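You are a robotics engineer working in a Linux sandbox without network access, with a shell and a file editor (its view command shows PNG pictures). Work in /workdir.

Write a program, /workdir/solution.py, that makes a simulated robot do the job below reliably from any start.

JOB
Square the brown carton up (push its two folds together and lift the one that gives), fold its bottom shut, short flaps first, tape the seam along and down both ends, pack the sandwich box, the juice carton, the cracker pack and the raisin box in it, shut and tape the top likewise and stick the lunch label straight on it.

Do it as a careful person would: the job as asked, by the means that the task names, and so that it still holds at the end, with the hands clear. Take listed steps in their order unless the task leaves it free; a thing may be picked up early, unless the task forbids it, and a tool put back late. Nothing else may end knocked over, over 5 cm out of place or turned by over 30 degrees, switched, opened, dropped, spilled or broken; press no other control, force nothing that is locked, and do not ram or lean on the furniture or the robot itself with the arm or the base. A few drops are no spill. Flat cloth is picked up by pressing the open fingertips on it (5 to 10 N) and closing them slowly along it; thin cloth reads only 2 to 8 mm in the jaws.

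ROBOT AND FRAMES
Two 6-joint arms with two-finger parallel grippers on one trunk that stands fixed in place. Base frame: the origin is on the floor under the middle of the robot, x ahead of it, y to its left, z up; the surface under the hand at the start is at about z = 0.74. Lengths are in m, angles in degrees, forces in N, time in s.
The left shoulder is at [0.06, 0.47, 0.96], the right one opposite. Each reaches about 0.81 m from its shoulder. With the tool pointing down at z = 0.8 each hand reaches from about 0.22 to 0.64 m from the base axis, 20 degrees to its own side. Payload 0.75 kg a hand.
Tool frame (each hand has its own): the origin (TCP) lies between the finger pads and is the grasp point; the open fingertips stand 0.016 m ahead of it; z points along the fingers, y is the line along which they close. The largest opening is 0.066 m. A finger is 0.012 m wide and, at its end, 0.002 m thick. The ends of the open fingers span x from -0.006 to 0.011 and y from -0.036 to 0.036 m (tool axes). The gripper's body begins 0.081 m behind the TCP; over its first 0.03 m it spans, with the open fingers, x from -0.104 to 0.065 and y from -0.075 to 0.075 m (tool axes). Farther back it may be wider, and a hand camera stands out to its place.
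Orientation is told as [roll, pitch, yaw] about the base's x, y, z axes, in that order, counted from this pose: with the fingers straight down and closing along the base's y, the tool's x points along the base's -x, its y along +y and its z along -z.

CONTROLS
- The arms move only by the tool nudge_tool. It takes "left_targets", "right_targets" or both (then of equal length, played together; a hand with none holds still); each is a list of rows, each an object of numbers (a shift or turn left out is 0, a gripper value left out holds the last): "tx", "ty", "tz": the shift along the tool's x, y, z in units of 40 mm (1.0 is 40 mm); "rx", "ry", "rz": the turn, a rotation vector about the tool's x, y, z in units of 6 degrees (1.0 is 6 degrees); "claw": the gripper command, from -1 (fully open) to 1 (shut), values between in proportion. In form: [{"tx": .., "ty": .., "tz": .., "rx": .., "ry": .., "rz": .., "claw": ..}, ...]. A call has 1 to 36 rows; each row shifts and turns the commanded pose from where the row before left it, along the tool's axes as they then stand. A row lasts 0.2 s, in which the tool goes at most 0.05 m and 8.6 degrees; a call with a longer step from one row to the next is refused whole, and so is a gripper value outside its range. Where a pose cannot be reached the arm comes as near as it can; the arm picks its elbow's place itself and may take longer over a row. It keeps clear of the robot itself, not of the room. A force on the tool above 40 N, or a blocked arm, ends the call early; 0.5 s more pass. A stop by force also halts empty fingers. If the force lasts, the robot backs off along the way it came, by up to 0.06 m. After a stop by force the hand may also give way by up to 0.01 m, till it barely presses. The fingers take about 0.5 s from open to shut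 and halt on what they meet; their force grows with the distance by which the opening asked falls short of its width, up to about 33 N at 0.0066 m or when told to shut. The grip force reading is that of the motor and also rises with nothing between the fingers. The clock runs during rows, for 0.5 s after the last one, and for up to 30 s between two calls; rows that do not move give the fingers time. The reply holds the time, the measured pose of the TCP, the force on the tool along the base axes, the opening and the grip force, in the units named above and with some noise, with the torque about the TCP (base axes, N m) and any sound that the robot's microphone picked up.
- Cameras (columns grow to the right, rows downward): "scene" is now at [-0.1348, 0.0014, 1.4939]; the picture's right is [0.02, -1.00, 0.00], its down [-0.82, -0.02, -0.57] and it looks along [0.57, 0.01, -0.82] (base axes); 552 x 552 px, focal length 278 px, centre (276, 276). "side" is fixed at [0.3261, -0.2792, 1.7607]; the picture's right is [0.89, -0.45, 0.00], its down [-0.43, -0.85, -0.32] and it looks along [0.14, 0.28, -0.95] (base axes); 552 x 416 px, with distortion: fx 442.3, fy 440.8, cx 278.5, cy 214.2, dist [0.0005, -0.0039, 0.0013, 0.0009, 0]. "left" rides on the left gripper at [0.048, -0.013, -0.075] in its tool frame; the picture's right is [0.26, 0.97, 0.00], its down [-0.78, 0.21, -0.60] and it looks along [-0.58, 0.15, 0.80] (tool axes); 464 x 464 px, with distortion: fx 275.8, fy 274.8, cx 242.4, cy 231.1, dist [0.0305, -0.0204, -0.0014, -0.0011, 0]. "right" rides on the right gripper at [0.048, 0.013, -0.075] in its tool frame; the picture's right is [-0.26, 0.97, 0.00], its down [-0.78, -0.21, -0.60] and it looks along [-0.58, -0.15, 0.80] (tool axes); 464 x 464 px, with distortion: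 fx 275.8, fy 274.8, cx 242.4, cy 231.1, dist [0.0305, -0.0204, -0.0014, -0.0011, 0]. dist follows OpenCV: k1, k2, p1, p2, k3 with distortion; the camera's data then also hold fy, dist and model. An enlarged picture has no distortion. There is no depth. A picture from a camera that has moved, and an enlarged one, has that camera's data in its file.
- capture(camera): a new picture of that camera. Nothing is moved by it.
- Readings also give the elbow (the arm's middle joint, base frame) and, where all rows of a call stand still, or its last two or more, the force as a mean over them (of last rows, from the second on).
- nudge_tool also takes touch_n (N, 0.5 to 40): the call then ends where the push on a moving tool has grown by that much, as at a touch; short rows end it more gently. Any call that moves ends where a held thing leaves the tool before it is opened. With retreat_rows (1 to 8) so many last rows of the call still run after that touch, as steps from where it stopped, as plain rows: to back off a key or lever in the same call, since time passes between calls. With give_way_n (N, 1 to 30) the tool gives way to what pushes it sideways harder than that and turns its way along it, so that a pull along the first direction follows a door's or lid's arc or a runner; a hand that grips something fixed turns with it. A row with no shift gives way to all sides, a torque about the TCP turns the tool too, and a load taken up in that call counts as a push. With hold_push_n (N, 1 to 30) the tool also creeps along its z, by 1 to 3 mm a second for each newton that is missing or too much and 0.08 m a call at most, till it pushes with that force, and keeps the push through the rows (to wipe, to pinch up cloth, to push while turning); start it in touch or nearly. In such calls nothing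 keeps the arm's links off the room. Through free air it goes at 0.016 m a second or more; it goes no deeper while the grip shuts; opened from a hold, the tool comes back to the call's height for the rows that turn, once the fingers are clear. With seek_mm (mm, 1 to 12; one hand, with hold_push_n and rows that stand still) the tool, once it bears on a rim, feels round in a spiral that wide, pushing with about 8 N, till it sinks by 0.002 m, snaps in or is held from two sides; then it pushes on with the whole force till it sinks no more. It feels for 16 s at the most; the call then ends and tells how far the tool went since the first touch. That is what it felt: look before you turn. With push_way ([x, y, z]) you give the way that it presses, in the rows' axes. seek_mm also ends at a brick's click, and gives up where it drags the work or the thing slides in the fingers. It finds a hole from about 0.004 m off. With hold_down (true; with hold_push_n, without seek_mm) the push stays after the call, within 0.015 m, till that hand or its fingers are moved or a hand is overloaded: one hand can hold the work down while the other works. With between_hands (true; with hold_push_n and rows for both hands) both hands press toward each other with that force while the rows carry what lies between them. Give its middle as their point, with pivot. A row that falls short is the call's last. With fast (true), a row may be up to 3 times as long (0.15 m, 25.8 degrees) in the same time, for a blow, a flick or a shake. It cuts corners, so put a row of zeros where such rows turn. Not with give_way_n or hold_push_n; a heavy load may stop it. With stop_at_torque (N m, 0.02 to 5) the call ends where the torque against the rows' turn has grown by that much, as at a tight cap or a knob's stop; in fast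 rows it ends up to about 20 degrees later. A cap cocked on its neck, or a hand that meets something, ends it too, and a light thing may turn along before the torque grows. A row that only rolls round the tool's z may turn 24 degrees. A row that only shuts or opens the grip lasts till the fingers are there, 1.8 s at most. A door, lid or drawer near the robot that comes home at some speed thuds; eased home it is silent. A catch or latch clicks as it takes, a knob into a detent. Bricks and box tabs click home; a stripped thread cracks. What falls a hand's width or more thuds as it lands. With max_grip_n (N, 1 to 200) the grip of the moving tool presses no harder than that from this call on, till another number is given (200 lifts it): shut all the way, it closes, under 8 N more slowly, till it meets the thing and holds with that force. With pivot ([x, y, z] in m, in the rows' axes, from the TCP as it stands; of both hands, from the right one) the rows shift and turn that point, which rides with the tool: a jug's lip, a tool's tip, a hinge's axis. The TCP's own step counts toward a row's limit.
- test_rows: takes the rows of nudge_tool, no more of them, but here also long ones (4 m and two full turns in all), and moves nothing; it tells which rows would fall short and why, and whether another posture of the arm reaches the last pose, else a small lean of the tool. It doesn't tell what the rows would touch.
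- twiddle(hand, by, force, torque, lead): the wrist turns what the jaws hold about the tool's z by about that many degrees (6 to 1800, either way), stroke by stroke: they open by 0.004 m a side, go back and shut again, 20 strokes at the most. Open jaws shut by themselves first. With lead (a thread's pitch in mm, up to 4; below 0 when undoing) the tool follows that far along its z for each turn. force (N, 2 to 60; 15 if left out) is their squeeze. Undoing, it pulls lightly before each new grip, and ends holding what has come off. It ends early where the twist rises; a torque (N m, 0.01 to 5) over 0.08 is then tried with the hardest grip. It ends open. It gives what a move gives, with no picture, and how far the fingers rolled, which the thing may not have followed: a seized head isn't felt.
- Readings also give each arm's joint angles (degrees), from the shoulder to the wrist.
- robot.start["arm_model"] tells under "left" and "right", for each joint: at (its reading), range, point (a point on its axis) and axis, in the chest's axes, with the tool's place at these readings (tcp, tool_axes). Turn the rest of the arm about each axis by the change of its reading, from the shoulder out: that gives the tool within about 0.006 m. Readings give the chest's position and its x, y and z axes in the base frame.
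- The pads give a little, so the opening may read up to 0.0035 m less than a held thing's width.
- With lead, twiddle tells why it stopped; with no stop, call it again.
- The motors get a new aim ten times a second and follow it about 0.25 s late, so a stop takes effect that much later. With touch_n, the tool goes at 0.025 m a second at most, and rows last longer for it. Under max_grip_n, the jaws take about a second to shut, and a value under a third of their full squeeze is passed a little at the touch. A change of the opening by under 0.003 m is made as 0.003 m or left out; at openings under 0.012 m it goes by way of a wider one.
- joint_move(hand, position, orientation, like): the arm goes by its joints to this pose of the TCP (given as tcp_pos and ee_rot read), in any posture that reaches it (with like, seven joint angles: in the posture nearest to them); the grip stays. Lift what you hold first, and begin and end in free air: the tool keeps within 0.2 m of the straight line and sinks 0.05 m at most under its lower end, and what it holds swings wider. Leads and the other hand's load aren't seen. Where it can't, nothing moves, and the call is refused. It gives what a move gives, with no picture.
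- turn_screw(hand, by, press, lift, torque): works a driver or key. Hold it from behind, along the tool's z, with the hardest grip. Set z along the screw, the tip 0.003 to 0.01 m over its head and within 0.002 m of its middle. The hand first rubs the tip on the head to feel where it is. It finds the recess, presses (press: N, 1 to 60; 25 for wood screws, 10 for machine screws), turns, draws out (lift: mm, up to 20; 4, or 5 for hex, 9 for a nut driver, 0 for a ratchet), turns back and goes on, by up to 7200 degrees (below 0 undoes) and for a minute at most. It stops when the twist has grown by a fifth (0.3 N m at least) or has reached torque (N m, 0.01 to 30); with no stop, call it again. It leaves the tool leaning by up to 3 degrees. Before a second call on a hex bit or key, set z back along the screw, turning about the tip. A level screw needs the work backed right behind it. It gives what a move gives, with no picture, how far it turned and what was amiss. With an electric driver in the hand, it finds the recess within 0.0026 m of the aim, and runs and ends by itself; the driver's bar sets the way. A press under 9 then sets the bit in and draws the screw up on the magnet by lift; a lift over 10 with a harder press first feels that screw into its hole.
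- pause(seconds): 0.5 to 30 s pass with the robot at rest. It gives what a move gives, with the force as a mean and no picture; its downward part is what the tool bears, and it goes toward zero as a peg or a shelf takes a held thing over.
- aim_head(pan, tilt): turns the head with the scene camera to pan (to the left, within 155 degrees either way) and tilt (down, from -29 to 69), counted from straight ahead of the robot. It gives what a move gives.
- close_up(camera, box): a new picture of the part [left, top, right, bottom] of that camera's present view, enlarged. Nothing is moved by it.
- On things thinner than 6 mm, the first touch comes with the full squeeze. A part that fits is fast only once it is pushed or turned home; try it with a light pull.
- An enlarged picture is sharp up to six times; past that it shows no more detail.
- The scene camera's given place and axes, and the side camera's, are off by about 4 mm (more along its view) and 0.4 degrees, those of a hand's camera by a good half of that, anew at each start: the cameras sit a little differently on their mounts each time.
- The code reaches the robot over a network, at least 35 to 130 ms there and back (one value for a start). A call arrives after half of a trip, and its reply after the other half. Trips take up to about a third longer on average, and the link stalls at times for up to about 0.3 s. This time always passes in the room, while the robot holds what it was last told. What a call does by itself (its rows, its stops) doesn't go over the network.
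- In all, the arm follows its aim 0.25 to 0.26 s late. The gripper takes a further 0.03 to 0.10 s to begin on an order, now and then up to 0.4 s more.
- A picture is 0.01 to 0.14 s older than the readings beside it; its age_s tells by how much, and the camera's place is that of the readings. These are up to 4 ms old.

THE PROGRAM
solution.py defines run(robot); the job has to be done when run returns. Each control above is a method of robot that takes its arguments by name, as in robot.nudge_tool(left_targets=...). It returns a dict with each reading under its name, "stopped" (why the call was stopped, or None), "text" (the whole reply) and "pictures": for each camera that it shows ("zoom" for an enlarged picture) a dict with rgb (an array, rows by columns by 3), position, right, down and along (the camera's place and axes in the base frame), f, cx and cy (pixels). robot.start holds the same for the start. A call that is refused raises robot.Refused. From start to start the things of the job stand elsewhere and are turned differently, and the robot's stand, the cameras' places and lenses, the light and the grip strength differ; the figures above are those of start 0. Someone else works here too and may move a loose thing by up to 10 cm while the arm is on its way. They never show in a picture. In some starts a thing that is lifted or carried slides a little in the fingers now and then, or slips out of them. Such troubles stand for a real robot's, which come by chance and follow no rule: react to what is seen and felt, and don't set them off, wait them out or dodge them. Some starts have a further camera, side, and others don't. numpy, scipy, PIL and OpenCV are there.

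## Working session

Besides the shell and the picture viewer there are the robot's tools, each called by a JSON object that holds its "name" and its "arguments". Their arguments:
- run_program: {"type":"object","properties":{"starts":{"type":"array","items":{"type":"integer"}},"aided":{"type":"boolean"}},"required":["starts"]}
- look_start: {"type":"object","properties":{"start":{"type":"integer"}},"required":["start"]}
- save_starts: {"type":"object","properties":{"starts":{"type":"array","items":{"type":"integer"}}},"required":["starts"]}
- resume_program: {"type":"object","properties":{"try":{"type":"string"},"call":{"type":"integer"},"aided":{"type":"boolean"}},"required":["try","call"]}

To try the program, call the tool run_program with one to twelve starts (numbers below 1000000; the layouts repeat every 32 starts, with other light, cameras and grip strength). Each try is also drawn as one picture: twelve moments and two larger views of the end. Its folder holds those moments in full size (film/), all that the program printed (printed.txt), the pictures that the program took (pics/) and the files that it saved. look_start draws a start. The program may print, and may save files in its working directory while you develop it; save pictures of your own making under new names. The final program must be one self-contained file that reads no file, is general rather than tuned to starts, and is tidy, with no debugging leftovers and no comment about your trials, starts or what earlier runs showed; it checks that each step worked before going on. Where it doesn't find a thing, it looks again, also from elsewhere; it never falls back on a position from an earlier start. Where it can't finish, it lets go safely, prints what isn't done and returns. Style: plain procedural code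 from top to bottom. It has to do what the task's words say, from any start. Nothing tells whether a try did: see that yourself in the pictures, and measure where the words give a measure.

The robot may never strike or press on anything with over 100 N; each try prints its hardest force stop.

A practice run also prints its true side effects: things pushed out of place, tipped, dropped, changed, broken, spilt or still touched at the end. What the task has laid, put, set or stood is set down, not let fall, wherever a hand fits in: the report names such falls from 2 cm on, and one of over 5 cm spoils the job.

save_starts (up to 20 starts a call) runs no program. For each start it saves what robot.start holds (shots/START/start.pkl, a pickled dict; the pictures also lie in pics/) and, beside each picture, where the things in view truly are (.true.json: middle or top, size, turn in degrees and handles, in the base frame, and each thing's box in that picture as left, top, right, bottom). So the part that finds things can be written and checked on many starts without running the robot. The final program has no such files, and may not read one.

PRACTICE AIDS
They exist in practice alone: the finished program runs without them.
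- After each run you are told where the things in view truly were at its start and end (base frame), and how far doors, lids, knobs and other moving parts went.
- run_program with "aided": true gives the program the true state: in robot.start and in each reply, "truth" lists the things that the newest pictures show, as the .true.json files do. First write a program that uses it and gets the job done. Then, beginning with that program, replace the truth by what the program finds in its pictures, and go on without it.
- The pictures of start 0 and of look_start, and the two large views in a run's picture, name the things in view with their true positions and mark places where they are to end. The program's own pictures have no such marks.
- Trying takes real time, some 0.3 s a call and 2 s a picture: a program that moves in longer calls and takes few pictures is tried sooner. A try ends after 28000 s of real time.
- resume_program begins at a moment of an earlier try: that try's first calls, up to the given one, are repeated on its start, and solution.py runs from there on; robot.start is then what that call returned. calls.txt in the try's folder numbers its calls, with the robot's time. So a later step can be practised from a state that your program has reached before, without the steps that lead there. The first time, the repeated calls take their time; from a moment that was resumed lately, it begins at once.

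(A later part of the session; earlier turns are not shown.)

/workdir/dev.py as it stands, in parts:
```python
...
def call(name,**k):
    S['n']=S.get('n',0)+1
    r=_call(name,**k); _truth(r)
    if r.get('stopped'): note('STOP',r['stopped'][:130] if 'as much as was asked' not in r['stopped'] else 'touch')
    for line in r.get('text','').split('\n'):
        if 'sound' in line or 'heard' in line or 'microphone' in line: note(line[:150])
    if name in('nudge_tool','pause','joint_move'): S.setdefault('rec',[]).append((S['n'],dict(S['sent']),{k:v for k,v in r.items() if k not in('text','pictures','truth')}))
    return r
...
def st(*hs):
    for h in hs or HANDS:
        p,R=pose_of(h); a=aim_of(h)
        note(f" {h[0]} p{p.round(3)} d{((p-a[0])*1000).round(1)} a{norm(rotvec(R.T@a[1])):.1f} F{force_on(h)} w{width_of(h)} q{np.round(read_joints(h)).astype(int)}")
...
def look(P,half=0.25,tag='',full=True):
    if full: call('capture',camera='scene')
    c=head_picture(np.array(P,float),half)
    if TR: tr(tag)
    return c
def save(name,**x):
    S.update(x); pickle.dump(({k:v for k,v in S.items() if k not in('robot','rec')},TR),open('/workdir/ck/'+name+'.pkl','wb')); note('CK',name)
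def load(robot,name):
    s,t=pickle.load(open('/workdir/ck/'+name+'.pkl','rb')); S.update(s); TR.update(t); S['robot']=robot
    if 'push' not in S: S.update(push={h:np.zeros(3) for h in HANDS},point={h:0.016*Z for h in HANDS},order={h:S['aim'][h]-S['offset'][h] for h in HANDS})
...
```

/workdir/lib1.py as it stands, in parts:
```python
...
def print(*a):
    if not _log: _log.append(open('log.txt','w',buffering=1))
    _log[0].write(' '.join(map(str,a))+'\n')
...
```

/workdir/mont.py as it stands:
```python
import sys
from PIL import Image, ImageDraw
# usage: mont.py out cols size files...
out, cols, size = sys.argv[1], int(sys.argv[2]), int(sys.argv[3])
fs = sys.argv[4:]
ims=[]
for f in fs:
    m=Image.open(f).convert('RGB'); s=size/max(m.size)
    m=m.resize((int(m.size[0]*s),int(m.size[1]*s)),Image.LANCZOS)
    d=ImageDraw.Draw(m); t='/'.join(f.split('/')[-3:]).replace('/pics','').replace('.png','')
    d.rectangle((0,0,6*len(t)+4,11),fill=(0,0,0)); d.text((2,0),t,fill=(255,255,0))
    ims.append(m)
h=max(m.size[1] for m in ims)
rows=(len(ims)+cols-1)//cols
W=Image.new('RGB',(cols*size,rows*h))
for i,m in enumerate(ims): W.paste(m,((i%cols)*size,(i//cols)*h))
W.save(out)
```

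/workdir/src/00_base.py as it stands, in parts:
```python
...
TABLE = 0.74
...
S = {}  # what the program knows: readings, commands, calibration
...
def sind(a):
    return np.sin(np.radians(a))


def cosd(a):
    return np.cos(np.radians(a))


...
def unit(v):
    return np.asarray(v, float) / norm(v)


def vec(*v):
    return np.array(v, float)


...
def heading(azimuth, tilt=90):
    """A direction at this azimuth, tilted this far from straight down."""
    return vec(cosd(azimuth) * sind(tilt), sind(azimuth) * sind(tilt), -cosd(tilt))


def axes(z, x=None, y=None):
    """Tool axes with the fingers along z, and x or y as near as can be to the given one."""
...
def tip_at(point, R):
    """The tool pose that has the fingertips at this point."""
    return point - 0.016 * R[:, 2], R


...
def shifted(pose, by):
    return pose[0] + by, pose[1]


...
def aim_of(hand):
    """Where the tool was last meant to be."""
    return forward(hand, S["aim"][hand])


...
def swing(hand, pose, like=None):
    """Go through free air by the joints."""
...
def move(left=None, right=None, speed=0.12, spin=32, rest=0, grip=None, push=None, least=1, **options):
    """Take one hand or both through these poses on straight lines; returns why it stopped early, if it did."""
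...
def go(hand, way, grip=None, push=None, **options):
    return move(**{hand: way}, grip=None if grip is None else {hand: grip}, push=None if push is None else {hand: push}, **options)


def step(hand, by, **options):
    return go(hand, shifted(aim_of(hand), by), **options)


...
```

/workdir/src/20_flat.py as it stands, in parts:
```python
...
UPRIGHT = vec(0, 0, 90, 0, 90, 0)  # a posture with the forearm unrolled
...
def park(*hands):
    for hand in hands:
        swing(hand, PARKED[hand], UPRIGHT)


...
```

```bash
cd /workdir; cat dev.py; echo -------; cat exp.py; echo ------; cat mk.sh lg.sh zz.sh; echo -----; cat dry.py; echo ----
```

```text
# ---- development helpers
import pickle, json, time, traceback, warnings
warnings.filterwarnings('ignore')
np.set_printoptions(precision=4, suppress=True, linewidth=200)
_log=[]; TR={}
def note(*a):
    if not _log: _log.append(open('log.txt','w',buffering=1))
    _log[0].write(f"[{S.get('n',0)}] "+' '.join(map(str,a))+'\n')
_call=call
def call(name,**k):
    S['n']=S.get('n',0)+1
    r=_call(name,**k); _truth(r)
    if r.get('stopped'): note('STOP',r['stopped'][:130] if 'as much as was asked' not in r['stopped'] else 'touch')
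    for line in r.get('text','').split('\n'):
        if 'sound' in line or 'heard' in line or 'microphone' in line: note(line[:150])
    if name in('nudge_tool','pause','joint_move'): S.setdefault('rec',[]).append((S['n'],dict(S['sent']),{k:v for k,v in r.items() if k not in('text','pictures','truth')}))
    return r
def _truth(r):
    t=r.get('truth')
    if t:
        for x in (t['things'] if isinstance(t,dict) else t): TR[x['name'].replace('brown carton ','')]=dict(x,n=S.get('n',0))
def st(*hs):
    for h in hs or HANDS:
        p,R=pose_of(h); a=aim_of(h)
        note(f" {h[0]} p{p.round(3)} d{((p-a[0])*1000).round(1)} a{norm(rotvec(R.T@a[1])):.1f} F{force_on(h)} w{width_of(h)} q{np.round(read_joints(h)).astype(int)}")
def tr(tag=''):
    c=TR.get('brown carton',{}); n=max(x['n'] for x in TR.values())
    s=' '.join(f"{''.join(w[0] for w in k.split())}={t['now']:.0f}" for k,t in sorted(TR.items()) if 'now' in t and t['n']>=n-1 and abs(t['now'])>0.9 and k not in('back wall',))
    note(f"{tag} c{c.get('centre')} y{c.get('yaw')} t{c.get('tilt')} {s}")
def look(P,half=0.25,tag='',full=True):
    if full: call('capture',camera='scene')
    c=head_picture(np.array(P,float),half)
    if TR: tr(tag)
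    return c
def save(name,**x):
    S.update(x); pickle.dump(({k:v for k,v in S.items() if k not in('robot','rec')},TR),open('/workdir/ck/'+name+'.pkl','wb')); note('CK',name)
def load(robot,name):
    s,t=pickle.load(open('/workdir/ck/'+name+'.pkl','rb')); S.update(s); TR.update(t); S['robot']=robot
    if 'push' not in S: S.update(push={h:np.zeros(3) for h in HANDS},point={h:0.016*Z for h in HANDS},order={h:S['aim'][h]-S['offset'][h] for h in HANDS})
def run(robot):
    try: main(robot)
    except Exception: note(traceback.format_exc()[-900:])
    pickle.dump(S.get('rec'),open('rec.pkl','wb'))
def peek_pose(hand,target,az,tilt,dist):
    way=heading(az,tilt); R=axes(way,x=-Z+0.01*way)@axes(vec(-0.5,-0.15*SIDE[hand],0.85),x=X).T
    return (target-dist*way-R@LENS,R)
al=44
HELD=(vec(0.046,-0.017,0.029),np.column_stack([vec(cosd(al),0,sind(al)),-Y,vec(sind(al),0,-cosd(al))]))
ROLLER=vec(0.141,-0.047,0)
def gun_tool(centre,d,n,p):
    h=d*cosd(p)+n*sind(p); y=n*cosd(p)-d*sind(p); R=np.column_stack([-h,y,np.cross(-h,y)])
    return compose((centre-R@ROLLER,R),inverse(HELD))
def zoom(hand,P,r):
    c=raw_hand_picture(hand); cc=hand_camera(c,S['offset'][hand],S['mount'][hand]); half=int(np.clip(r*c['f']/norm(P-cc['position']),30,230))
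    u,v=np.clip(project(cc,P),half,464-half).astype(int).tolist(); call('close_up',camera=hand,box=[u-half,v-half,u+half,v+half])
-------
def frame():
    c=TR['brown carton']; u=heading(c['yaw']); return vec(c['centre'][0],c['centre'][1],TABLE),u,np.cross(Z,u)
def main(robot):
    load(robot,'b')
    move(shifted(aim_of('left'),0.1*Z),shifted(aim_of('right'),0.1*Z))
    look(vec(0.41,0,0.78),0.28); O,u,w=frame(); O=O+0.003*Y; B=O+0.105*u+0.004*Z; A=O-0.105*u+0.002*Z
    def ori(t,fw=0.1): return axes(unit(-Z*cosd(t)+u*sind(t)+fw*X),x=-w)
    TIP=vec(0.002,-0.033,0.016); S['point']['right']=TIP; RR=ori(-24)
    def L(a,off=0): return tip_at(A+off,ori(np.interp(a,(15,75),(20,30))))
    def K(a): return B+0.15*(cosd(a)*u+sind(a)*Z)
    def R(p): return (p-RR@TIP,RR)
    swing('left',L(0,-0.015*u+0.08*Z),UPRIGHT); swing('right',R(K(2)+0.015*u+0.08*Z),UPRIGHT)
    move(L(0,-0.015*u),R(K(2)+0.015*u),grip={'left':0,'right':0.066},speed=0.08)
    move(L(0),R(K(2)),speed=0.03)
    def both(Ls,Rs,f,tag,**k): move(Ls,Rs,push={'left':f*u,'right':-f*u},**k); st(); look(O+0.07*Z,0.26,tag,False)
    both([L(0)],[R(K(2))],22,'sq',least=8,rest=3)
    both([L(0)]*2,[R(K(a)) for a in (6,14)],22,14,speed=0.03,rest=2)
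    an=(20,26,32); both([L(a) for a in an],[R(K(a)) for a in an],6,32,speed=0.06)
    an=(42,52,62); both([L(a) for a in an],[R(K(a)) for a in an],3,62,speed=0.06)
    an=(52,42,32,22,12); both([L(a) for a in an],[R(K(a)+0.002*u) for a in an],0,'back',speed=0.06)
    def fork(a,d=0.017): return R(K(a)-d*Z+np.interp(a,(25,60,90,130),(-0.004,-0.004,0.004,0.022))*u)
    an=(18,25,35,45,55,65,75); both([L(a) for a in an],[fork(a) for a in an],0,75,speed=0.07)
    an=(80,85,90); both([L(75,h*(Z+0.08*u)) for h in (0.02,0.045,0.06)],[fork(a) for a in an],0,90,speed=0.05)
    go('right',fork(90,0.023),push=-6*Z,least=3)
    step('left',-0.08*u+0.08*Z); st('right'); look(O+0.07*Z,0.26,'alone',False); save('c')
    for top in (110,125):
        go('right',[fork(a,0.023) for a in np.linspace(90,top,5)],push=0*Z,speed=0.06); look(O+0.07*Z,0.26,top,False)
        go('right',[fork(a,0.012) for a in np.linspace(top,60,7)],speed=0.06); look(O+0.07*Z,0.26,'back',False)
        if top==110: go('right',[fork(a,0.023) for a in (70,80,90)],push=-5*Z,speed=0.06)
    step('right',0.03*u+0.08*Z); call('pause',seconds=8); look(O+0.07*Z,0.26,'later',False)
    save('d')
------
#!/bin/bash
cd /workdir; cat src/[0-8]*.py dev.py ${1:-exp.py} > solution.py; python3 dry.py 2>&1 | tail -${2:-8} | cut -c1-200
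d=$(ls -d /workdir/runs/* | tail -1); cut -c1-${1:-220} $d/log.txt
#!/bin/bash
# zz.sh cols size sel : montage of the newest run's non-start pictures; sel = sed range on the list
d=$(ls -d runs/* | tail -1); rm -f v/a.png
fs=$(ls $d/pics/*.png | grep -v -e 000_ | grep -E "${4:-zoom|left|right}" | sed -n "${3:-1,\$}p")
python3 mont.py v/a.png ${1:-3} ${2:-450} $fs
-----
import os,sys
exec(open('/workdir/solution.py').read())
os.chdir('/tmp')
save=lambda name,**x: S.update(x)
class Fake:
    class Refused(Exception): pass
    def __getattr__(s,name):
        def f(**k):
            r=dict(S['reading']); r.update(stopped=None,text='',truth=None)
            for h in HANDS:
                q=S['aim'][h]-S['offset'][h]; p,R=forward(h,q)
                r[h+'_joint angles']=np.insert(q,2,0); r[h+'_tcp_pos']=p; r[h+'_ee_rot']=Rotation.from_matrix(R@DOWN).as_euler('xyz',degrees=True)
            v=dict(S['view']); r['pictures']={c:v for c in('scene','zoom','left','right')}
            return r
        return f
_load=load
def load(robot,name):
    _load(robot,name); TR.setdefault('red tape gun',dict(centre=[0.33,-0.36,0.769],yaw=-88,n=0))
run(Fake())
t=open('/tmp/log.txt').read()
print(t[t.find('Traceback'):] if 'Traceback' in t or 'File "' in t else 'dry ok')
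if len(sys.argv)>1: print(t)
----
```

View /workdir/start0/pics/000_scene.png

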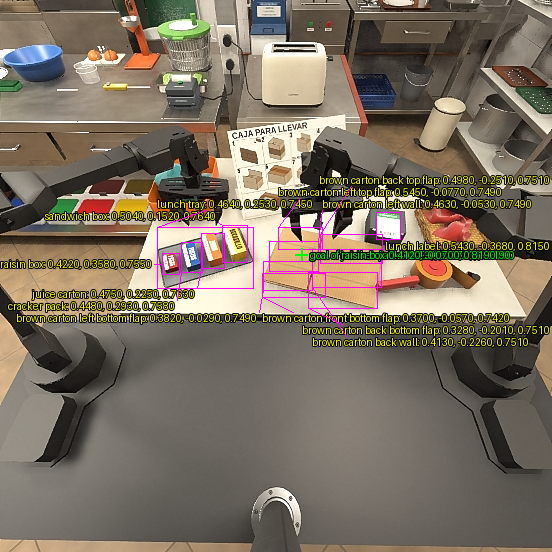

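```bash
cd /workdir; ls runs; ls runs/023_start13 runs/023_start13/pics; python3 - <<'E'
import json,glob
t=json.load(open(glob.glob('shots/13/pics/000_scene.true.json')[0])) if glob.glob('shots/13/pics/000_scene.true.json') else None
if t is None: print(glob.glob('shots/13/*'))
else:
    for x in (t['things'] if isinstance(t,dict) else t): print(json.dumps(x)[:420])
E
```

```text
002_start0
003_start0
004_start0
005_start7
006_start7
007_start12
007_start13
007_start8
008_start13
009_start13
010_start13
011_start13
012_start13
013_start13
014_start13
015_start13
016_start13
017_start13
018_start13
019_start13
020_start13
021_start13
022_start13
023_start13
runs/023_start13:
calls.txt
film
film.png
log.txt
pics
printed.txt
rec.pkl
solution.py

runs/023_start13/pics:
075_scene.json
075_scene.png
076_zoom.json
076_zoom.png
083_zoom.json
083_zoom.png
086_zoom.json
086_zoom.png
088_zoom.json
088_zoom.png
090_zoom.json
090_zoom.png
093_zoom.json
093_zoom.png
095_zoom.json
095_zoom.png
098_zoom.json
098_zoom.png
101_zoom.json
101_zoom.png
103_zoom.json
103_zoom.png
106_zoom.json
106_zoom.png
109_zoom.json
109_zoom.png
112_zoom.json
112_zoom.png
116_zoom.json
116_zoom.png
{"name": "brown carton", "centre": [0.434, 0.088, 0.742], "size": [0.21, 0.101, 0.004], "yaw": -79.0, "tilt": 0, "foot_top_z": [0.74, 0.743]}
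{"name": "sandwich box", "centre": [0.519, 0.501, 0.764], "size": [0.125, 0.052, 0.04], "yaw": 3.0, "tilt": 0, "foot_top_z": [0.744, 0.784], "box": [185, 248, 207, 274]}
{"name": "brown carton inside", "top": [0.391, 0.079, 0.818], "size": [0.198, 0.138], "yaw": -79.0}
{"name": "juice carton", "centre": [0.524, 0.423, 0.763], "size": [0.118, 0.047, 0.038], "yaw": 3.0, "tilt": 0, "foot_top_z": [0.744, 0.782], "box": [203, 250, 222, 275]}
{"name": "cracker pack", "centre": [0.527, 0.35, 0.758], "size": [0.1, 0.045, 0.028], "yaw": 3.0, "tilt": 0, "foot_top_z": [0.744, 0.772], "box": [220, 255, 236, 275]}
{"name": "raisin box", "centre": [0.531, 0.28, 0.755], "size": [0.062, 0.042, 0.022], "yaw": 3.0, "tilt": 0, "foot_top_z": [0.744, 0.766], "box": [237, 260, 249, 273]}
{"name": "lunch label", "centre": [0.506, -0.289, 0.815], "size": [0.076, 0.114, 0.0], "yaw": -84.0, "tilt": 0, "foot_top_z": [0.814, 0.816], "box": [365, 267, 390, 290]}
{"name": "brown carton back bottom flap", "centre": [0.375, -0.076, 0.751], "handles": [[0.352, -0.115, 0.751]], "moves": "turns", "axis": [0.18, -0.98, 0.0], "pivot": [0.412, -0.069, 0.751], "now": 0.0, "shut_open": [90.0, 0.0], "box": [294, 298, 348, 315]}
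{"name": "brown carton back wall", "centre": [0.462, -0.06, 0.751], "moves": "turns", "axis": [-0.98, -0.18, 0.0], "pivot": [0.481, -0.163, 0.749], "now": 178.0, "shut_open": [90.0, 0.0], "box": [292, 279, 345, 299]}
{"name": "brown carton front bottom flap", "centre": [0.347, 0.071, 0.742], "handles": [[0.312, 0.099, 0.742]], "moves": "turns", "axis": [-0.18, 0.98, 0.0], "pivot": [0.385, 0.078, 0.742], "now": 0.0, "shut_open": [90.0, 0.0], "box": [256, 300, 309, 317]}
{"name": "brown carton left bottom flap", "centre": [0.345, 0.102, 0.748], "handles": [[0.32, 0.073, 0.749]], "moves": "turns", "axis": [0.18, -0.98, 0.03], "pivot": [0.383, 0.109, 0.748], "now": 0.0, "shut_open": [90.0, 0.0], "box": [256, 298, 293, 316]}
{"name": "brown carton left wall", "centre": [0.429, 0.117, 0.748], "moves": "turns", "axis": [-0.98, -0.18, 0.0], "pivot": [0.443, 0.043, 0.749], "now": 2.0, "shut_open": [90.0, 0.0], "box": [256, 280, 293, 300]}
{"name": "brown carton back top flap", "centre": [0.549, -0.043, 0.751], "handles": [[0.579, -0.038, 0.751]], "moves": "turns", "axis": [-0.18, 0.98, 0.0], "pivot": [0.512, -0.05, 0.751], "now": 0.0, "shut_open": [90.0, 0.0], "box": [291, 266, 339, 280]}
{"name": "brown carton front top flap", "centre": [0.522, 0.104, 0.742], "handles": [[0.551, 0.109, 0.742]], "moves": "turns", "axis": [0.18, -0.98, 0.0], "pivot": [0.484, 0.097, 0.742], "now": 0.0, "shut_open": [90.0, 0.0]}
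{"name": "brown carton left top flap", "centre": [0.512, 0.133, 0.748], "handles": [[0.542, 0.138, 0.748]], "moves": "turns", "axis": [-0.18, 0.98, -0.03], "pivot": [0.475, 0.126, 0.748], "now": 0.0, "shut_open": [90.0, 0.0], "box": [258, 267, 291, 281]}
{"name": "lunch tray", "centre": [0.525, 0.393, 0.745], "size": [0.17, 0.3, 0.01], "yaw": 3.0, "tilt": 0, "foot_top_z": [0.74, 0.75], "box": [183, 251, 255, 283]}
```

```bash
cd /workdir; cat > lay.py <<'E'
import json,glob,numpy as np,cv2
def things(s):
    out={}
    for f in glob.glob(f'shots/{s}/pics/*.true.json'):
        t=json.load(open(f))
        for x in (t['things'] if isinstance(t,dict) else t): out[x['name']]=x
    return out
if __name__=='__main__':
    W,H=400,200; im=np.full((H*4,W*4,3),255,np.uint8); sc=330
    for s in range(16):
        T=things(s); ox,oy=(s%4)*W,(s//4)*H
        def px(p): return (int(ox+W/2-p[1]*sc),int(oy+H-(p[0]-0.15)*sc))
        def rect(c,a,b,yaw,col):
            u=np.array([np.cos(np.radians(yaw)),np.sin(np.radians(yaw))]); w=np.array([-u[1],u[0]])
            cv2.polylines(im,[np.array([px(np.array(c[:2])+i*a/2*u+j*b/2*w) for i,j in((1,1),(1,-1),(-1,-1),(-1,1))])],True,col,1)
        for n,x in T.items():
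            if 'size' in x and 'centre' in x and 'yaw' in x:
                if n=='brown carton':
                    u=np.array([np.cos(np.radians(x['yaw'])),np.sin(np.radians(x['yaw']))]); rect(np.array(x['centre'][:2])+0.075*u,0.36,0.255,x['yaw'],(0,100,200))
                else: rect(x['centre'],x['size'][0],x['size'][1],x['yaw'],(0,0,255) if 'gun' in n else (0,150,0) if 'label' in n else (120,120,120))
        for xx in(0.3,0.4,0.5,0.6): cv2.line(im,px((xx,0.01)),px((xx,-0.01)),(0,0,0))
        for yy in(-0.2,-0.1,0,0.1,0.2): cv2.line(im,px((0.16,yy)),px((0.18,yy)),(0,0,0))
        cv2.putText(im,str(s),(ox+5,oy+20),0,0.6,(0,0,0)); cv2.rectangle(im,(ox,oy),(ox+W,oy+H),(200,200,200))
    cv2.imwrite('v/lay.png',im)
    print(sorted(set(n for s in range(16) for n in things(s) if 'brown' not in n)))
E
python3 lay.py
```

```text
['cane basket', 'cracker pack', 'juice carton', 'label feeder', 'lunch label', 'lunch tray', 'raisin box', 'red napkin', 'red tape gun', 'sandwich box', 'teal t-shirt']
```

View /workdir/v/lay.png

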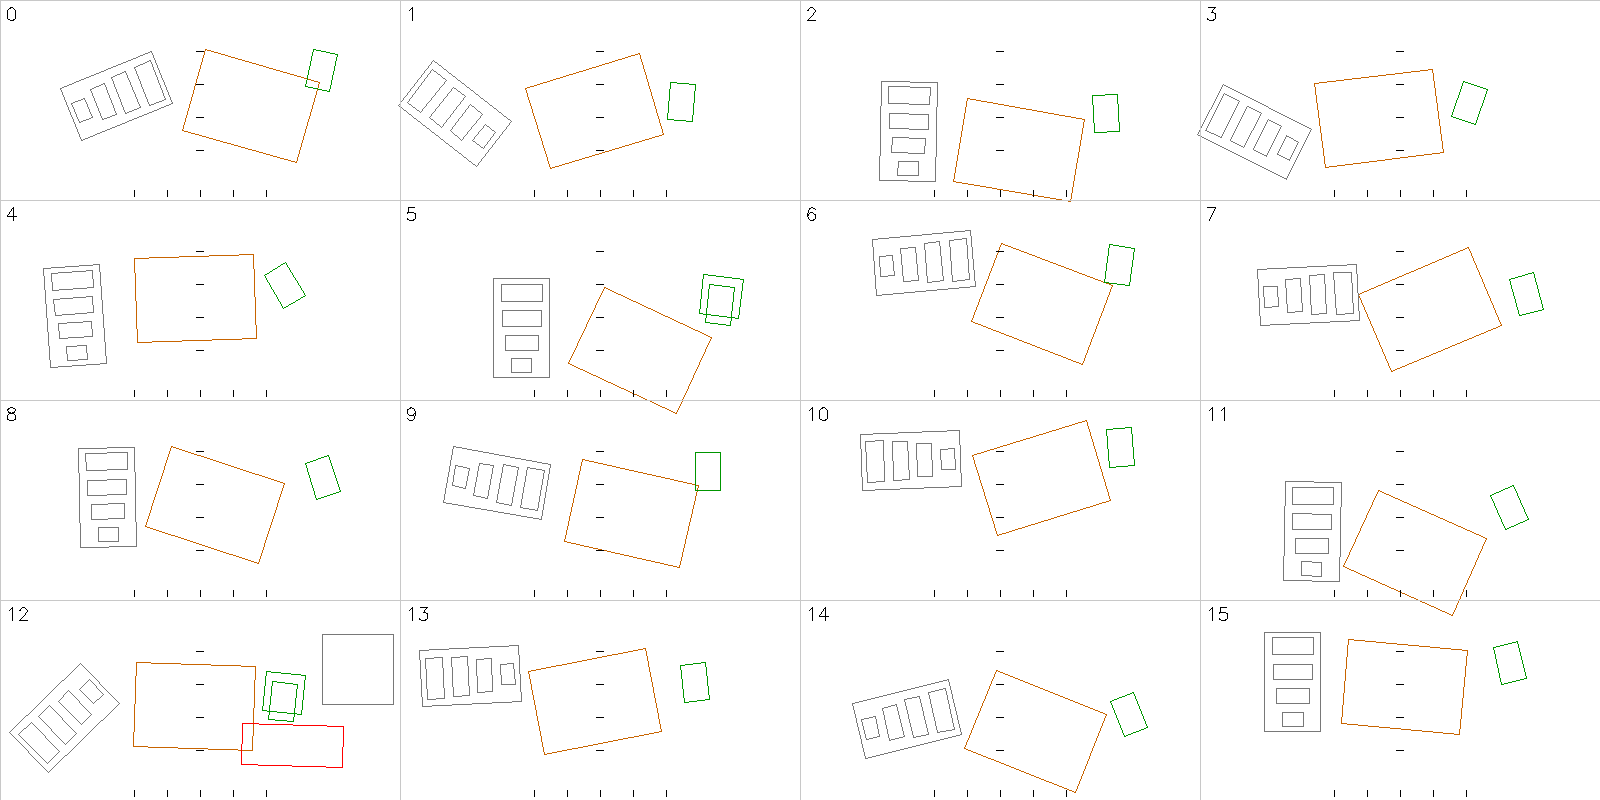

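```bash
cd /workdir; cat > exp.py <<'E'
def frame():
    c=TR['brown carton']; u=heading(c['yaw']); return vec(c['centre'][0],c['centre'][1],TABLE),u,np.cross(Z,u)
def main(robot):
    load(robot,'b')
    move(shifted(aim_of('left'),0.1*Z),shifted(aim_of('right'),0.1*Z))
    look(vec(0.41,0,0.78),0.28); O,u,w=frame(); O=O+0.003*Y; B=O+0.105*u+0.004*Z; A=O-0.105*u+0.002*Z
    def ori(t,fw=0.15): return axes(unit(-Z*cosd(t)+u*sind(t)+fw*X),x=-w)
    TIP=vec(0.002,-0.033,0.016); S['point']['right']=TIP
    def sl(a): return np.interp(a,(20,80),(0,0.1))*u
    def L(a,off=0): return tip_at(A+sl(a)+off,ori(np.interp(a,(15,50,88),(20,22,43))))
    def K(a): return B+sl(a)+0.15*(cosd(a)*u+sind(a)*Z)
    def R(p,t=-24): return (p-ori(t)@TIP,ori(t))
    swing('left',L(0,-0.015*u+0.08*Z),UPRIGHT); swing('right',R(K(2)+0.015*u+0.08*Z),UPRIGHT)
    move(L(0,-0.015*u),R(K(2)+0.015*u),grip={'left':0,'right':0.066},speed=0.08)
    move(L(0),R(K(2)),speed=0.03)
    mid=O+0.07*Z+0.08*u
    def both(Ls,Rs,f,tag,down=0,**k): move(Ls,Rs,push={'left':f*u,'right':-f*u-down*Z},**k); st(); look(mid,0.26,tag,False)
    both([L(0)],[R(K(2))],22,'sq',least=8,rest=3)
    both([L(0)]*2,[R(K(a)) for a in (6,14)],22,14,speed=0.03,rest=2)
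    an=(20,26,32); both([L(a) for a in an],[R(K(a)) for a in an],6,32,down=3,speed=0.06)
    an=(42,52,62,72,80,88); both([L(a) for a in an],[R(K(a)) for a in an],2,88,down=4,speed=0.06)
    go('right',[R(K(88),t) for t in (-17,-10,-3)],push=-1.5*u-6*Z)
    S['point']['right']=0.016*Z; go('right',R(K(88),-3),push=-1.5*u-10*Z,least=2); st('right')
    go('left',L(88,-0.03*u+0.01*Z),push=0*Z); step('left',0.12*Z-0.03*u); look(mid,0.26,'alone',False); save('c')
    go('right',[R(K(a),-3) for a in (95,103,110)],push=-1*u-6*Z,speed=0.05); st('right'); look(mid,0.26,110,False)
    for top in (120,135,145):
        P=K(110); P[2]=K(top)[2]
        go('right',R(P,-3),push=-3*Z,speed=0.05); st('right'); look(mid,0.26,top,False)
        P=K(100); P[2]=K(90)[2]+0.02
        go('right',R(P,-3),push=0*Z,speed=0.05); look(mid,0.26,'free',False)
        call('pause',seconds=5); look(mid,0.26,'later',False); save('c%d'%top)
        if TR['left wall']['now']>87 or TR['left wall']['now']<60: break
E
./mk.sh
```

```text
dry ok
```

{"name": "resume_program", "arguments": {"try": "009_start13", "call": 59, "aided": true}}

```text
start 13: the program ran to its end; ended at 105 s after 28 calls; force stops 1, the hardest at 40 N; side effects: none; picture: runs/024_start13/film.png
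truly, at the start (base frame, m): brown carton middle [0.434, 0.088, 0.742], turned -79.0 degrees; sandwich box middle [0.519, 0.501, 0.764], turned 3.0 degrees; brown carton inside top [0.391, 0.079, 0.818], turned -79.0 degrees; juice carton middle [0.524, 0.423, 0.763], turned 3.0 degrees; cracker pack middle [0.527, 0.35, 0.758], turned 3.0 degrees; raisin box middle [0.531, 0.28, 0.755], turned 3.0 degrees; lunch label middle [0.506, -0.289, 0.815], turned -84.0 degrees; brown carton back bottom flap middle [0.375, -0.076, 0.751], turned to 0.0 degrees (shut 90.0, open 0.0); brown carton back wall middle [0.462, -0.06, 0.751], turned to 178.0 degrees (shut 90.0, open 0.0); brown carton front bottom flap middle [0.347, 0.071, 0.742], turned to 0.0 degrees (shut 90.0, open 0.0); brown carton left bottom flap middle [0.345, 0.102, 0.748], turned to 0.0 degrees (shut 90.0, open 0.0); brown carton left wall middle [0.429, 0.117, 0.748], turned to 2.0 degrees (shut 90.0, open 0.0); brown carton back top flap middle [0.549, -0.043, 0.751], turned to 0.0 degrees (shut 90.0, open 0.0); brown carton front top flap middle [0.522, 0.104, 0.742], turned to 0.0 degrees (shut 90.0, open 0.0); brown carton left top flap middle [0.512, 0.133, 0.748], turned to 0.0 degrees (shut 90.0, open 0.0); lunch tray middle [0.525, 0.393, 0.745], turned 3.0 degrees
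truly, at the end (base frame, m): brown carton middle [0.414, 0.104, 0.742], turned -91.0 degrees; sandwich box middle [0.519, 0.501, 0.764], turned 3.0 degrees; brown carton inside top [0.369, 0.104, 0.818], turned -91.0 degrees; juice carton middle [0.524, 0.423, 0.763], turned 3.0 degrees; cracker pack middle [0.527, 0.35, 0.758], turned 3.0 degrees; raisin box middle [0.531, 0.28, 0.755], turned 3.0 degrees; lunch label middle [0.506, -0.289, 0.815], turned -84.0 degrees; brown carton left wall middle [0.414, 0.142, 0.778], turned to 26.1 degrees (shut 90.0, open 0.0); brown carton back wall middle [0.412, -0.031, 0.812], turned to 153.9 degrees (shut 90.0, open 0.0); brown carton left bottom flap middle [0.329, 0.143, 0.778], turned to 0.1 degrees (shut 90.0, open 0.0); brown carton left top flap middle [0.499, 0.141, 0.778], turned to 0.1 degrees (shut 90.0, open 0.0); brown carton back bottom flap middle [0.323, -0.03, 0.812], turned to 0.0 degrees (shut 90.0, open 0.0); brown carton back top flap middle [0.501, -0.032, 0.812], turned to 0.0 degrees (shut 90.0, open 0.0); brown carton right bottom flap middle [0.327, -0.069, 0.775], turned to 0.0 degrees (shut 90.0, open 0.0); brown carton front bottom flap middle [0.325, 0.105, 0.742], turned to 0.7 degrees (shut 90.0, open 0.0); brown carton front top flap middle [0.503, 0.103, 0.742], turned to 0.1 degrees (shut 90.0, open 0.0)
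truly, parts that move: brown carton back bottom flap turns from 90 (shut) to 0 (open) degrees: 0 at the start, 0 to 0 on the way, 0 at the end; brown carton back wall turns from 90 (shut) to 0 (open) degrees: 178 at the start, 107.4 to 178 on the way, 153.9 at the end; brown carton front bottom flap turns from 90 (shut) to 0 (open) degrees: 0 at the start, 0 to 0.9 on the way, 0.7 at the end; brown carton left bottom flap turns from 90 (shut) to 0 (open) degrees: 0 at the start, 0 to 0.1 on the way, 0.1 at the end; brown carton left wall turns from 90 (shut) to 0 (open) degrees: 2 at the start, 2 to 72.6 on the way, 26.1 at the end; brown carton back top flap turns from 90 (shut) to 0 (open) degrees: 0 at the start, 0 to 0 on the way, 0 at the end; brown carton front top flap turns from 90 (shut) to 0 (open) degrees: 0 at the start, 0 to 0.1 on the way, 0.1 at the end; brown carton left top flap turns from 90 (shut) to 0 (open) degrees: 0 at the start, 0 to 0.1 on the way, 0.1 at the end
```

```bash
cd /workdir; ./lg.sh; ./zz.sh 4 380 '3,$' zoom
```

```text
[62]  c[0.408, 0.085, 0.742] y-90.0 t0 lw=2 rw=2
[67]  l p[0.407 0.198 0.758] d[ 1.8 -0.2  1.2] a1.6 F[ 0.1 22.  -5.3] w0.0 q[ 34  31 114  32  21   2]
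[67]  r p[ 0.412 -0.142  0.781] d[4.  0.9 4.1] a0.9 F[  0.2 -22.4  -2.7] w0.066 q[ 38  31 107  36  21  11]
[68] sq c[0.41, 0.093, 0.742] y-90.0 t0 lw=3 rw=3
[69]  l p[0.408 0.197 0.759] d[ 2.4 -1.1  1.8] a1.4 F[ 0.9 20.3 -6.6] w0.0 q[ 34  31 114  32  21   2]
[69]  r p[ 0.411 -0.14   0.81 ] d[ 3.  -0.8  1.4] a0.9 F[  0.1 -21.9  -3.3] w0.066 q[ 38  27 107  31  25  17]
[70] 14 c[0.41, 0.091, 0.742] y-90.0 t0 lw=14 rw=14
[71]  l p[0.41  0.185 0.758] d[4.4 6.3 0.8] a0.5 F[-6.6 14.3  6.1] w0.0 q[ 35  32 112  31  21   6]
[71]  r p[ 0.404 -0.14   0.846] d[-3.3  0.3 -5.6] a0.9 F[ 5.3  0.3 -4.3] w0.066 q[ 39  22 106  26  31  23]
[72] 32 c[0.41, 0.077, 0.743] y-92.0 t0 lw=28 rw=28
[73] STOP stopped in row 7 (left hand): the force on the tool passed its limit at 40 N (the readings are from after the stop); the commanded
[73]  l p[0.408 0.144 0.757] d[-0.2  0.1 -0.3] a0.1 F[ 1.2 -2.2  0.9] w0.0 q[ 38  34 109  43  20  -2]
[73]  r p[ 0.413 -0.14   0.897] d[ 0.5 -0.1  0.2] a0.1 F[3.2 1.1 3.5] w0.066 q[ 38  17 102  22  38  29]
[74] 88 c[0.412, 0.035, 0.744] y-90.0 t1 lw=53 rw=53
[76]  r p[ 0.405 -0.092  0.906] d[-2.4 -2.2 -5.5] a1.1 F[ 1.9 -0.9  5. ] w0.066 q[50 29 77 -4 64 54]
[79] alone c[0.414, 0.081, 0.804] y-91.0 t36 lw=36 rw=36
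[79] CK c
[80]  r p[ 0.401 -0.03   0.902] d[-6.3  3.7 -0.9] a0.6 F[ -8.7 -12.4  -2.5] w0.066 q[54 39 61 -4 71 58]
[81] 110 c[0.414, 0.104, 0.742] y-91.0 t0 lw=26 rw=26
[82]  r p[ 0.405 -0.031  0.895] d[-2.3  2.7  3.4] a0.3 F[2.2 3.7 4. ] w0.066 q[54 40 62 -4 69 58]
[83] 120 c[0.414, 0.104, 0.742] y-91.0 t0 lw=26 rw=26
[85] free c[0.414, 0.104, 0.742] y-91.0 t0 lw=26 rw=26
[87] later c[0.414, 0.104, 0.742] y-91.0 t0 lw=26 rw=26
[87] CK c120
```

View /workdir/v/a.png

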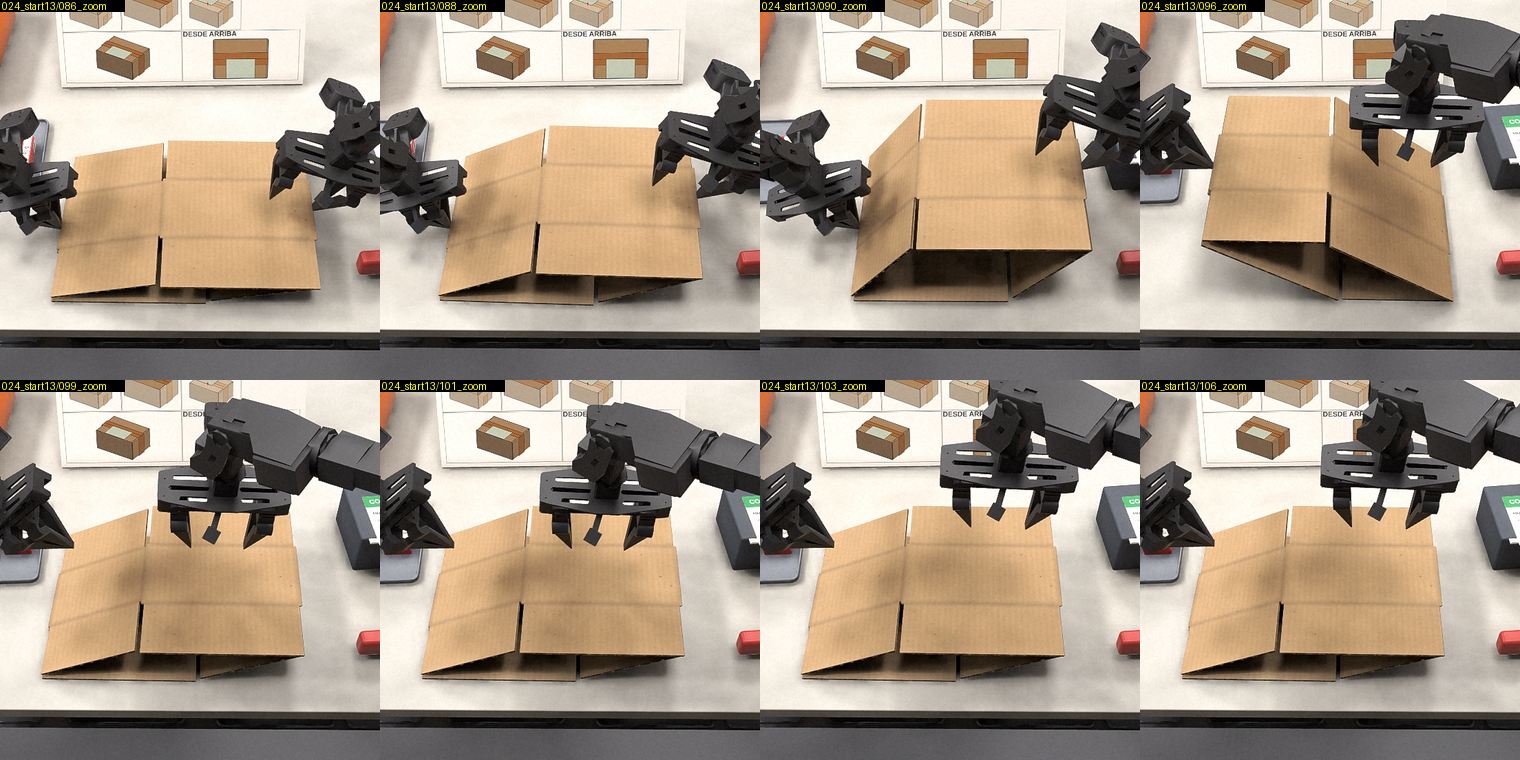

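```bash
cd /workdir; python3 - <<'E'
s=open('exp.py').read()
s=s.replace("np.interp(a,(20,80),(0,0.1))*u","np.interp(a,(32,80),(0,0.1))*u")
s=s.replace("tip_at(A+sl(a)+off,","tip_at(A+sl(a)+off+np.interp(a,(14,32,60),(0,0.005,0.01))*Z,")
s=s.replace("an=(42,52,62,72,80,88); both([L(a) for a in an],[R(K(a)) for a in an],2,88,down=4,speed=0.06)","save('c32')\n    for an in((42,52,62),(72,80,88)): both([L(a) for a in an],[R(K(a)) for a in an],2,an[-1],down=4,speed=0.06)")
open('exp.py','w').write(s)
E
./mk.sh
```

```text
dry ok
```

{"name": "resume_program", "arguments": {"try": "009_start13", "call": 59, "aided": true}}

```text
start 13: the program ran to its end; ended at 106 s after 30 calls; force stops 0; side effects: none; picture: runs/025_start13/film.png
truly, at the start (base frame, m): brown carton middle [0.434, 0.088, 0.742], turned -79.0 degrees; sandwich box middle [0.519, 0.501, 0.764], turned 3.0 degrees; brown carton inside top [0.391, 0.079, 0.818], turned -79.0 degrees; juice carton middle [0.524, 0.423, 0.763], turned 3.0 degrees; cracker pack middle [0.527, 0.35, 0.758], turned 3.0 degrees; raisin box middle [0.531, 0.28, 0.755], turned 3.0 degrees; lunch label middle [0.506, -0.289, 0.815], turned -84.0 degrees; brown carton back bottom flap middle [0.375, -0.076, 0.751], turned to 0.0 degrees (shut 90.0, open 0.0); brown carton back wall middle [0.462, -0.06, 0.751], turned to 178.0 degrees (shut 90.0, open 0.0); brown carton front bottom flap middle [0.347, 0.071, 0.742], turned to 0.0 degrees (shut 90.0, open 0.0); brown carton left bottom flap middle [0.345, 0.102, 0.748], turned to 0.0 degrees (shut 90.0, open 0.0); brown carton left wall middle [0.429, 0.117, 0.748], turned to 2.0 degrees (shut 90.0, open 0.0); brown carton back top flap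 middle [0.549, -0.043, 0.751], turned to 0.0 degrees (shut 90.0, open 0.0); brown carton front top flap middle [0.522, 0.104, 0.742], turned to 0.0 degrees (shut 90.0, open 0.0); brown carton left top flap middle [0.512, 0.133, 0.748], turned to 0.0 degrees (shut 90.0, open 0.0); lunch tray middle [0.525, 0.393, 0.745], turned 3.0 degrees
truly, at the end (base frame, m): brown carton middle [0.407, 0.028, 0.742], turned -90.0 degrees; sandwich box middle [0.519, 0.501, 0.764], turned 3.0 degrees; brown carton inside top [0.363, 0.028, 0.818], turned -90.0 degrees; juice carton middle [0.524, 0.423, 0.763], turned 3.0 degrees; cracker pack middle [0.527, 0.35, 0.758], turned 3.0 degrees; raisin box middle [0.531, 0.28, 0.755], turned 3.0 degrees; lunch label middle [0.506, -0.289, 0.815], turned -84.0 degrees; brown carton back wall middle [0.407, -0.061, 0.866], turned to 126.7 degrees (shut 90.0, open 0.0); brown carton back top flap middle [0.496, -0.061, 0.866], turned to 0.0 degrees (shut 90.0, open 0.0); brown carton back bottom flap middle [0.318, -0.061, 0.866], turned to 0.0 degrees (shut 90.0, open 0.0); brown carton left wall middle [0.408, 0.09, 0.805], turned to 53.3 degrees (shut 90.0, open 0.0); brown carton left bottom flap middle [0.323, 0.09, 0.805], turned to 0.0 degrees (shut 90.0, open 0.0); brown carton right wall middle [0.407, -0.123, 0.803], turned to 53.3 degrees (shut 90.0, open 0.0); brown carton left top flap middle [0.492, 0.09, 0.805], turned to 0.0 degrees (shut 90.0, open 0.0); brown carton right top flap middle [0.492, -0.123, 0.803], turned to -0.0 degrees (shut 90.0, open 0.0); brown carton right bottom flap middle [0.322, -0.123, 0.803], turned to 0.0 degrees (shut 90.0, open 0.0)
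truly, parts that move: brown carton back bottom flap turns from 90 (shut) to 0 (open) degrees: 0 at the start, 0 to 0 on the way, 0 at the end; brown carton back wall turns from 90 (shut) to 0 (open) degrees: 178 at the start, 66.6 to 178 on the way, 126.7 at the end; brown carton front bottom flap turns from 90 (shut) to 0 (open) degrees: 0 at the start, 0 to 0.2 on the way, 0.2 at the end; brown carton left bottom flap turns from 90 (shut) to 0 (open) degrees: 0 at the start, 0 to 0 on the way, 0 at the end; brown carton left wall turns from 90 (shut) to 0 (open) degrees: 2 at the start, 2 to 113.4 on the way, 53.3 at the end; brown carton back top flap turns from 90 (shut) to 0 (open) degrees: 0 at the start, 0 to 0 on the way, 0 at the end; brown carton front top flap turns from 90 (shut) to 0 (open) degrees: 0 at the start, 0 to 0.1 on the way, 0.1 at the end; brown carton left top flap turns from 90 (shut) to 0 (open) degrees: 0 at the start, 0 to 0 on the way, 0 at the end
```

```bash
cd /workdir; ./lg.sh | tail -n +8; ./zz.sh 4 380 '5,$' zoom
```

```text
[71]  l p[0.404 0.199 0.76 ] d[-1.3 -0.  -2. ] a0.6 F[ 7.9  0.8 -8.5] w0.0 q[ 33  30 115  34  22   1]
[71]  r p[ 0.41  -0.125  0.847] d[ 2.2 -4.2 -4.4] a0.8 F[ 3.  -3.8 -3.3] w0.066 q[ 40  24 103  24  32  28]
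[72] 32 c[0.407, 0.092, 0.743] y-90.0 t1 lw=30 rw=30
[72] CK c32
[73]  l p[0.407 0.145 0.765] d[ 1.8  6.4 -1.3] a0.7 F[-6.   8.1  3.6] w0.0 q[ 37  33 110  50  21  -9]
[73]  r p[ 0.408 -0.13   0.899] d[ 0.5 -4.  -5.4] a0.7 F[-0.1 -2.7 -3.4] w0.066 q[ 40  18 101  21  39  31]
[74] 62 c[0.409, 0.035, 0.746] y-91.0 t3 lw=61 rw=61
[75]  l p[0.407 0.105 0.763] d[ 0.9  1.1 -0.1] a0.6 F[1.3 0.9 2.5] w0.0 q[ 37  38 110  91  27 -46]
[75]  r p[ 0.409 -0.1    0.922] d[ 1.5 -1.8 -0.3] a0.2 F[-6.  -9.1  3.4] w0.066 q[42 19 94 18 43 37]
[76] 88 c[0.408, -0.007, 0.748] y-91.0 t3 lw=91 rw=91
[78]  r p[ 0.408 -0.09   0.913] d[ 0.6 -0.3  0.9] a0.8 F[ 0.8 -0.5 12.9] w0.066 q[50 29 77 -3 64 54]
[81] alone c[0.407, -0.008, 0.742] y-91.0 t0 lw=88 rw=88
[81] CK c
[82]  r p[ 0.409 -0.035  0.903] d[ 1.5 -1.6  0.1] a0.2 F[-6.6 -9.   5.4] w0.066 q[53 39 61 -4 70 57]
[83] 110 c[0.407, -0.008, 0.742] y-90.0 t0 lw=110 rw=110
[84]  r p[ 0.408 -0.028  0.9  ] d[0.5 6.  8.5] a1.9 F[ 8.8 13.  14.1] w0.0653 q[54 39 62 -4 68 57]
[85] 120 c[0.407, -0.008, 0.742] y-90.0 t0 lw=113 rw=113
[87] free c[0.407, 0.028, 0.742] y-90.0 t0 lw=54 rw=54
[89] later c[0.407, 0.028, 0.742] y-90.0 t0 lw=53 rw=53
[89] CK c120
```

```bash
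cd /workdir; cat > exp.py <<'E'
def frame():
    c=TR['brown carton']; u=heading(c['yaw']); return vec(c['centre'][0],c['centre'][1],TABLE),u,np.cross(Z,u)
def main(robot):
    load(robot,'c'); O,u,w=frame(); B=O+0.105*u+0.004*Z; mid=O+0.07*Z
    def ori(t,fw=0.15): return axes(unit(-Z*cosd(t)+u*sind(t)+fw*X),x=-w)
    TIP=vec(0.002,-0.033,0.016)
    def K(a): return B+0.15*(cosd(a)*u+sind(a)*Z)
    def R(p,t=-3): return (p-ori(t,0.3)@TIP,ori(t,0.3))
    park('left')
    th=88
    for top in (130,145,160):
        go('right',[R(K(a)) for a in np.linspace(th,top,8)[1:]],push=-1*u-3*Z,speed=0.07); st('right'); look(mid,0.26,top,False)
        back=0.6*top-8
        go('right',[R(K(a)) for a in np.linspace(top,90,7)[1:]],push=-3*Z,speed=0.07); st('right'); look(mid,0.26,'back',False)
        step('right',0.02*Z,push=0*Z); look(mid,0.26,'free',False)
        th=TR['left wall']['now']; save('c%d'%top)
        if th>86: break
        O,u,w=frame(); B=O+0.105*u+0.004*Z
        go('right',[R(K(th)-0.012*u+0.03*Z),R(K(th)-0.012*u+0.004*Z)],speed=0.06); B=B-0.012*u+0.004*Z
        go('right',R(K(th)),push=-4*Z,least=2); look(mid,0.26,'on',False)
E
./mk.sh
```

```text
dry ok
```

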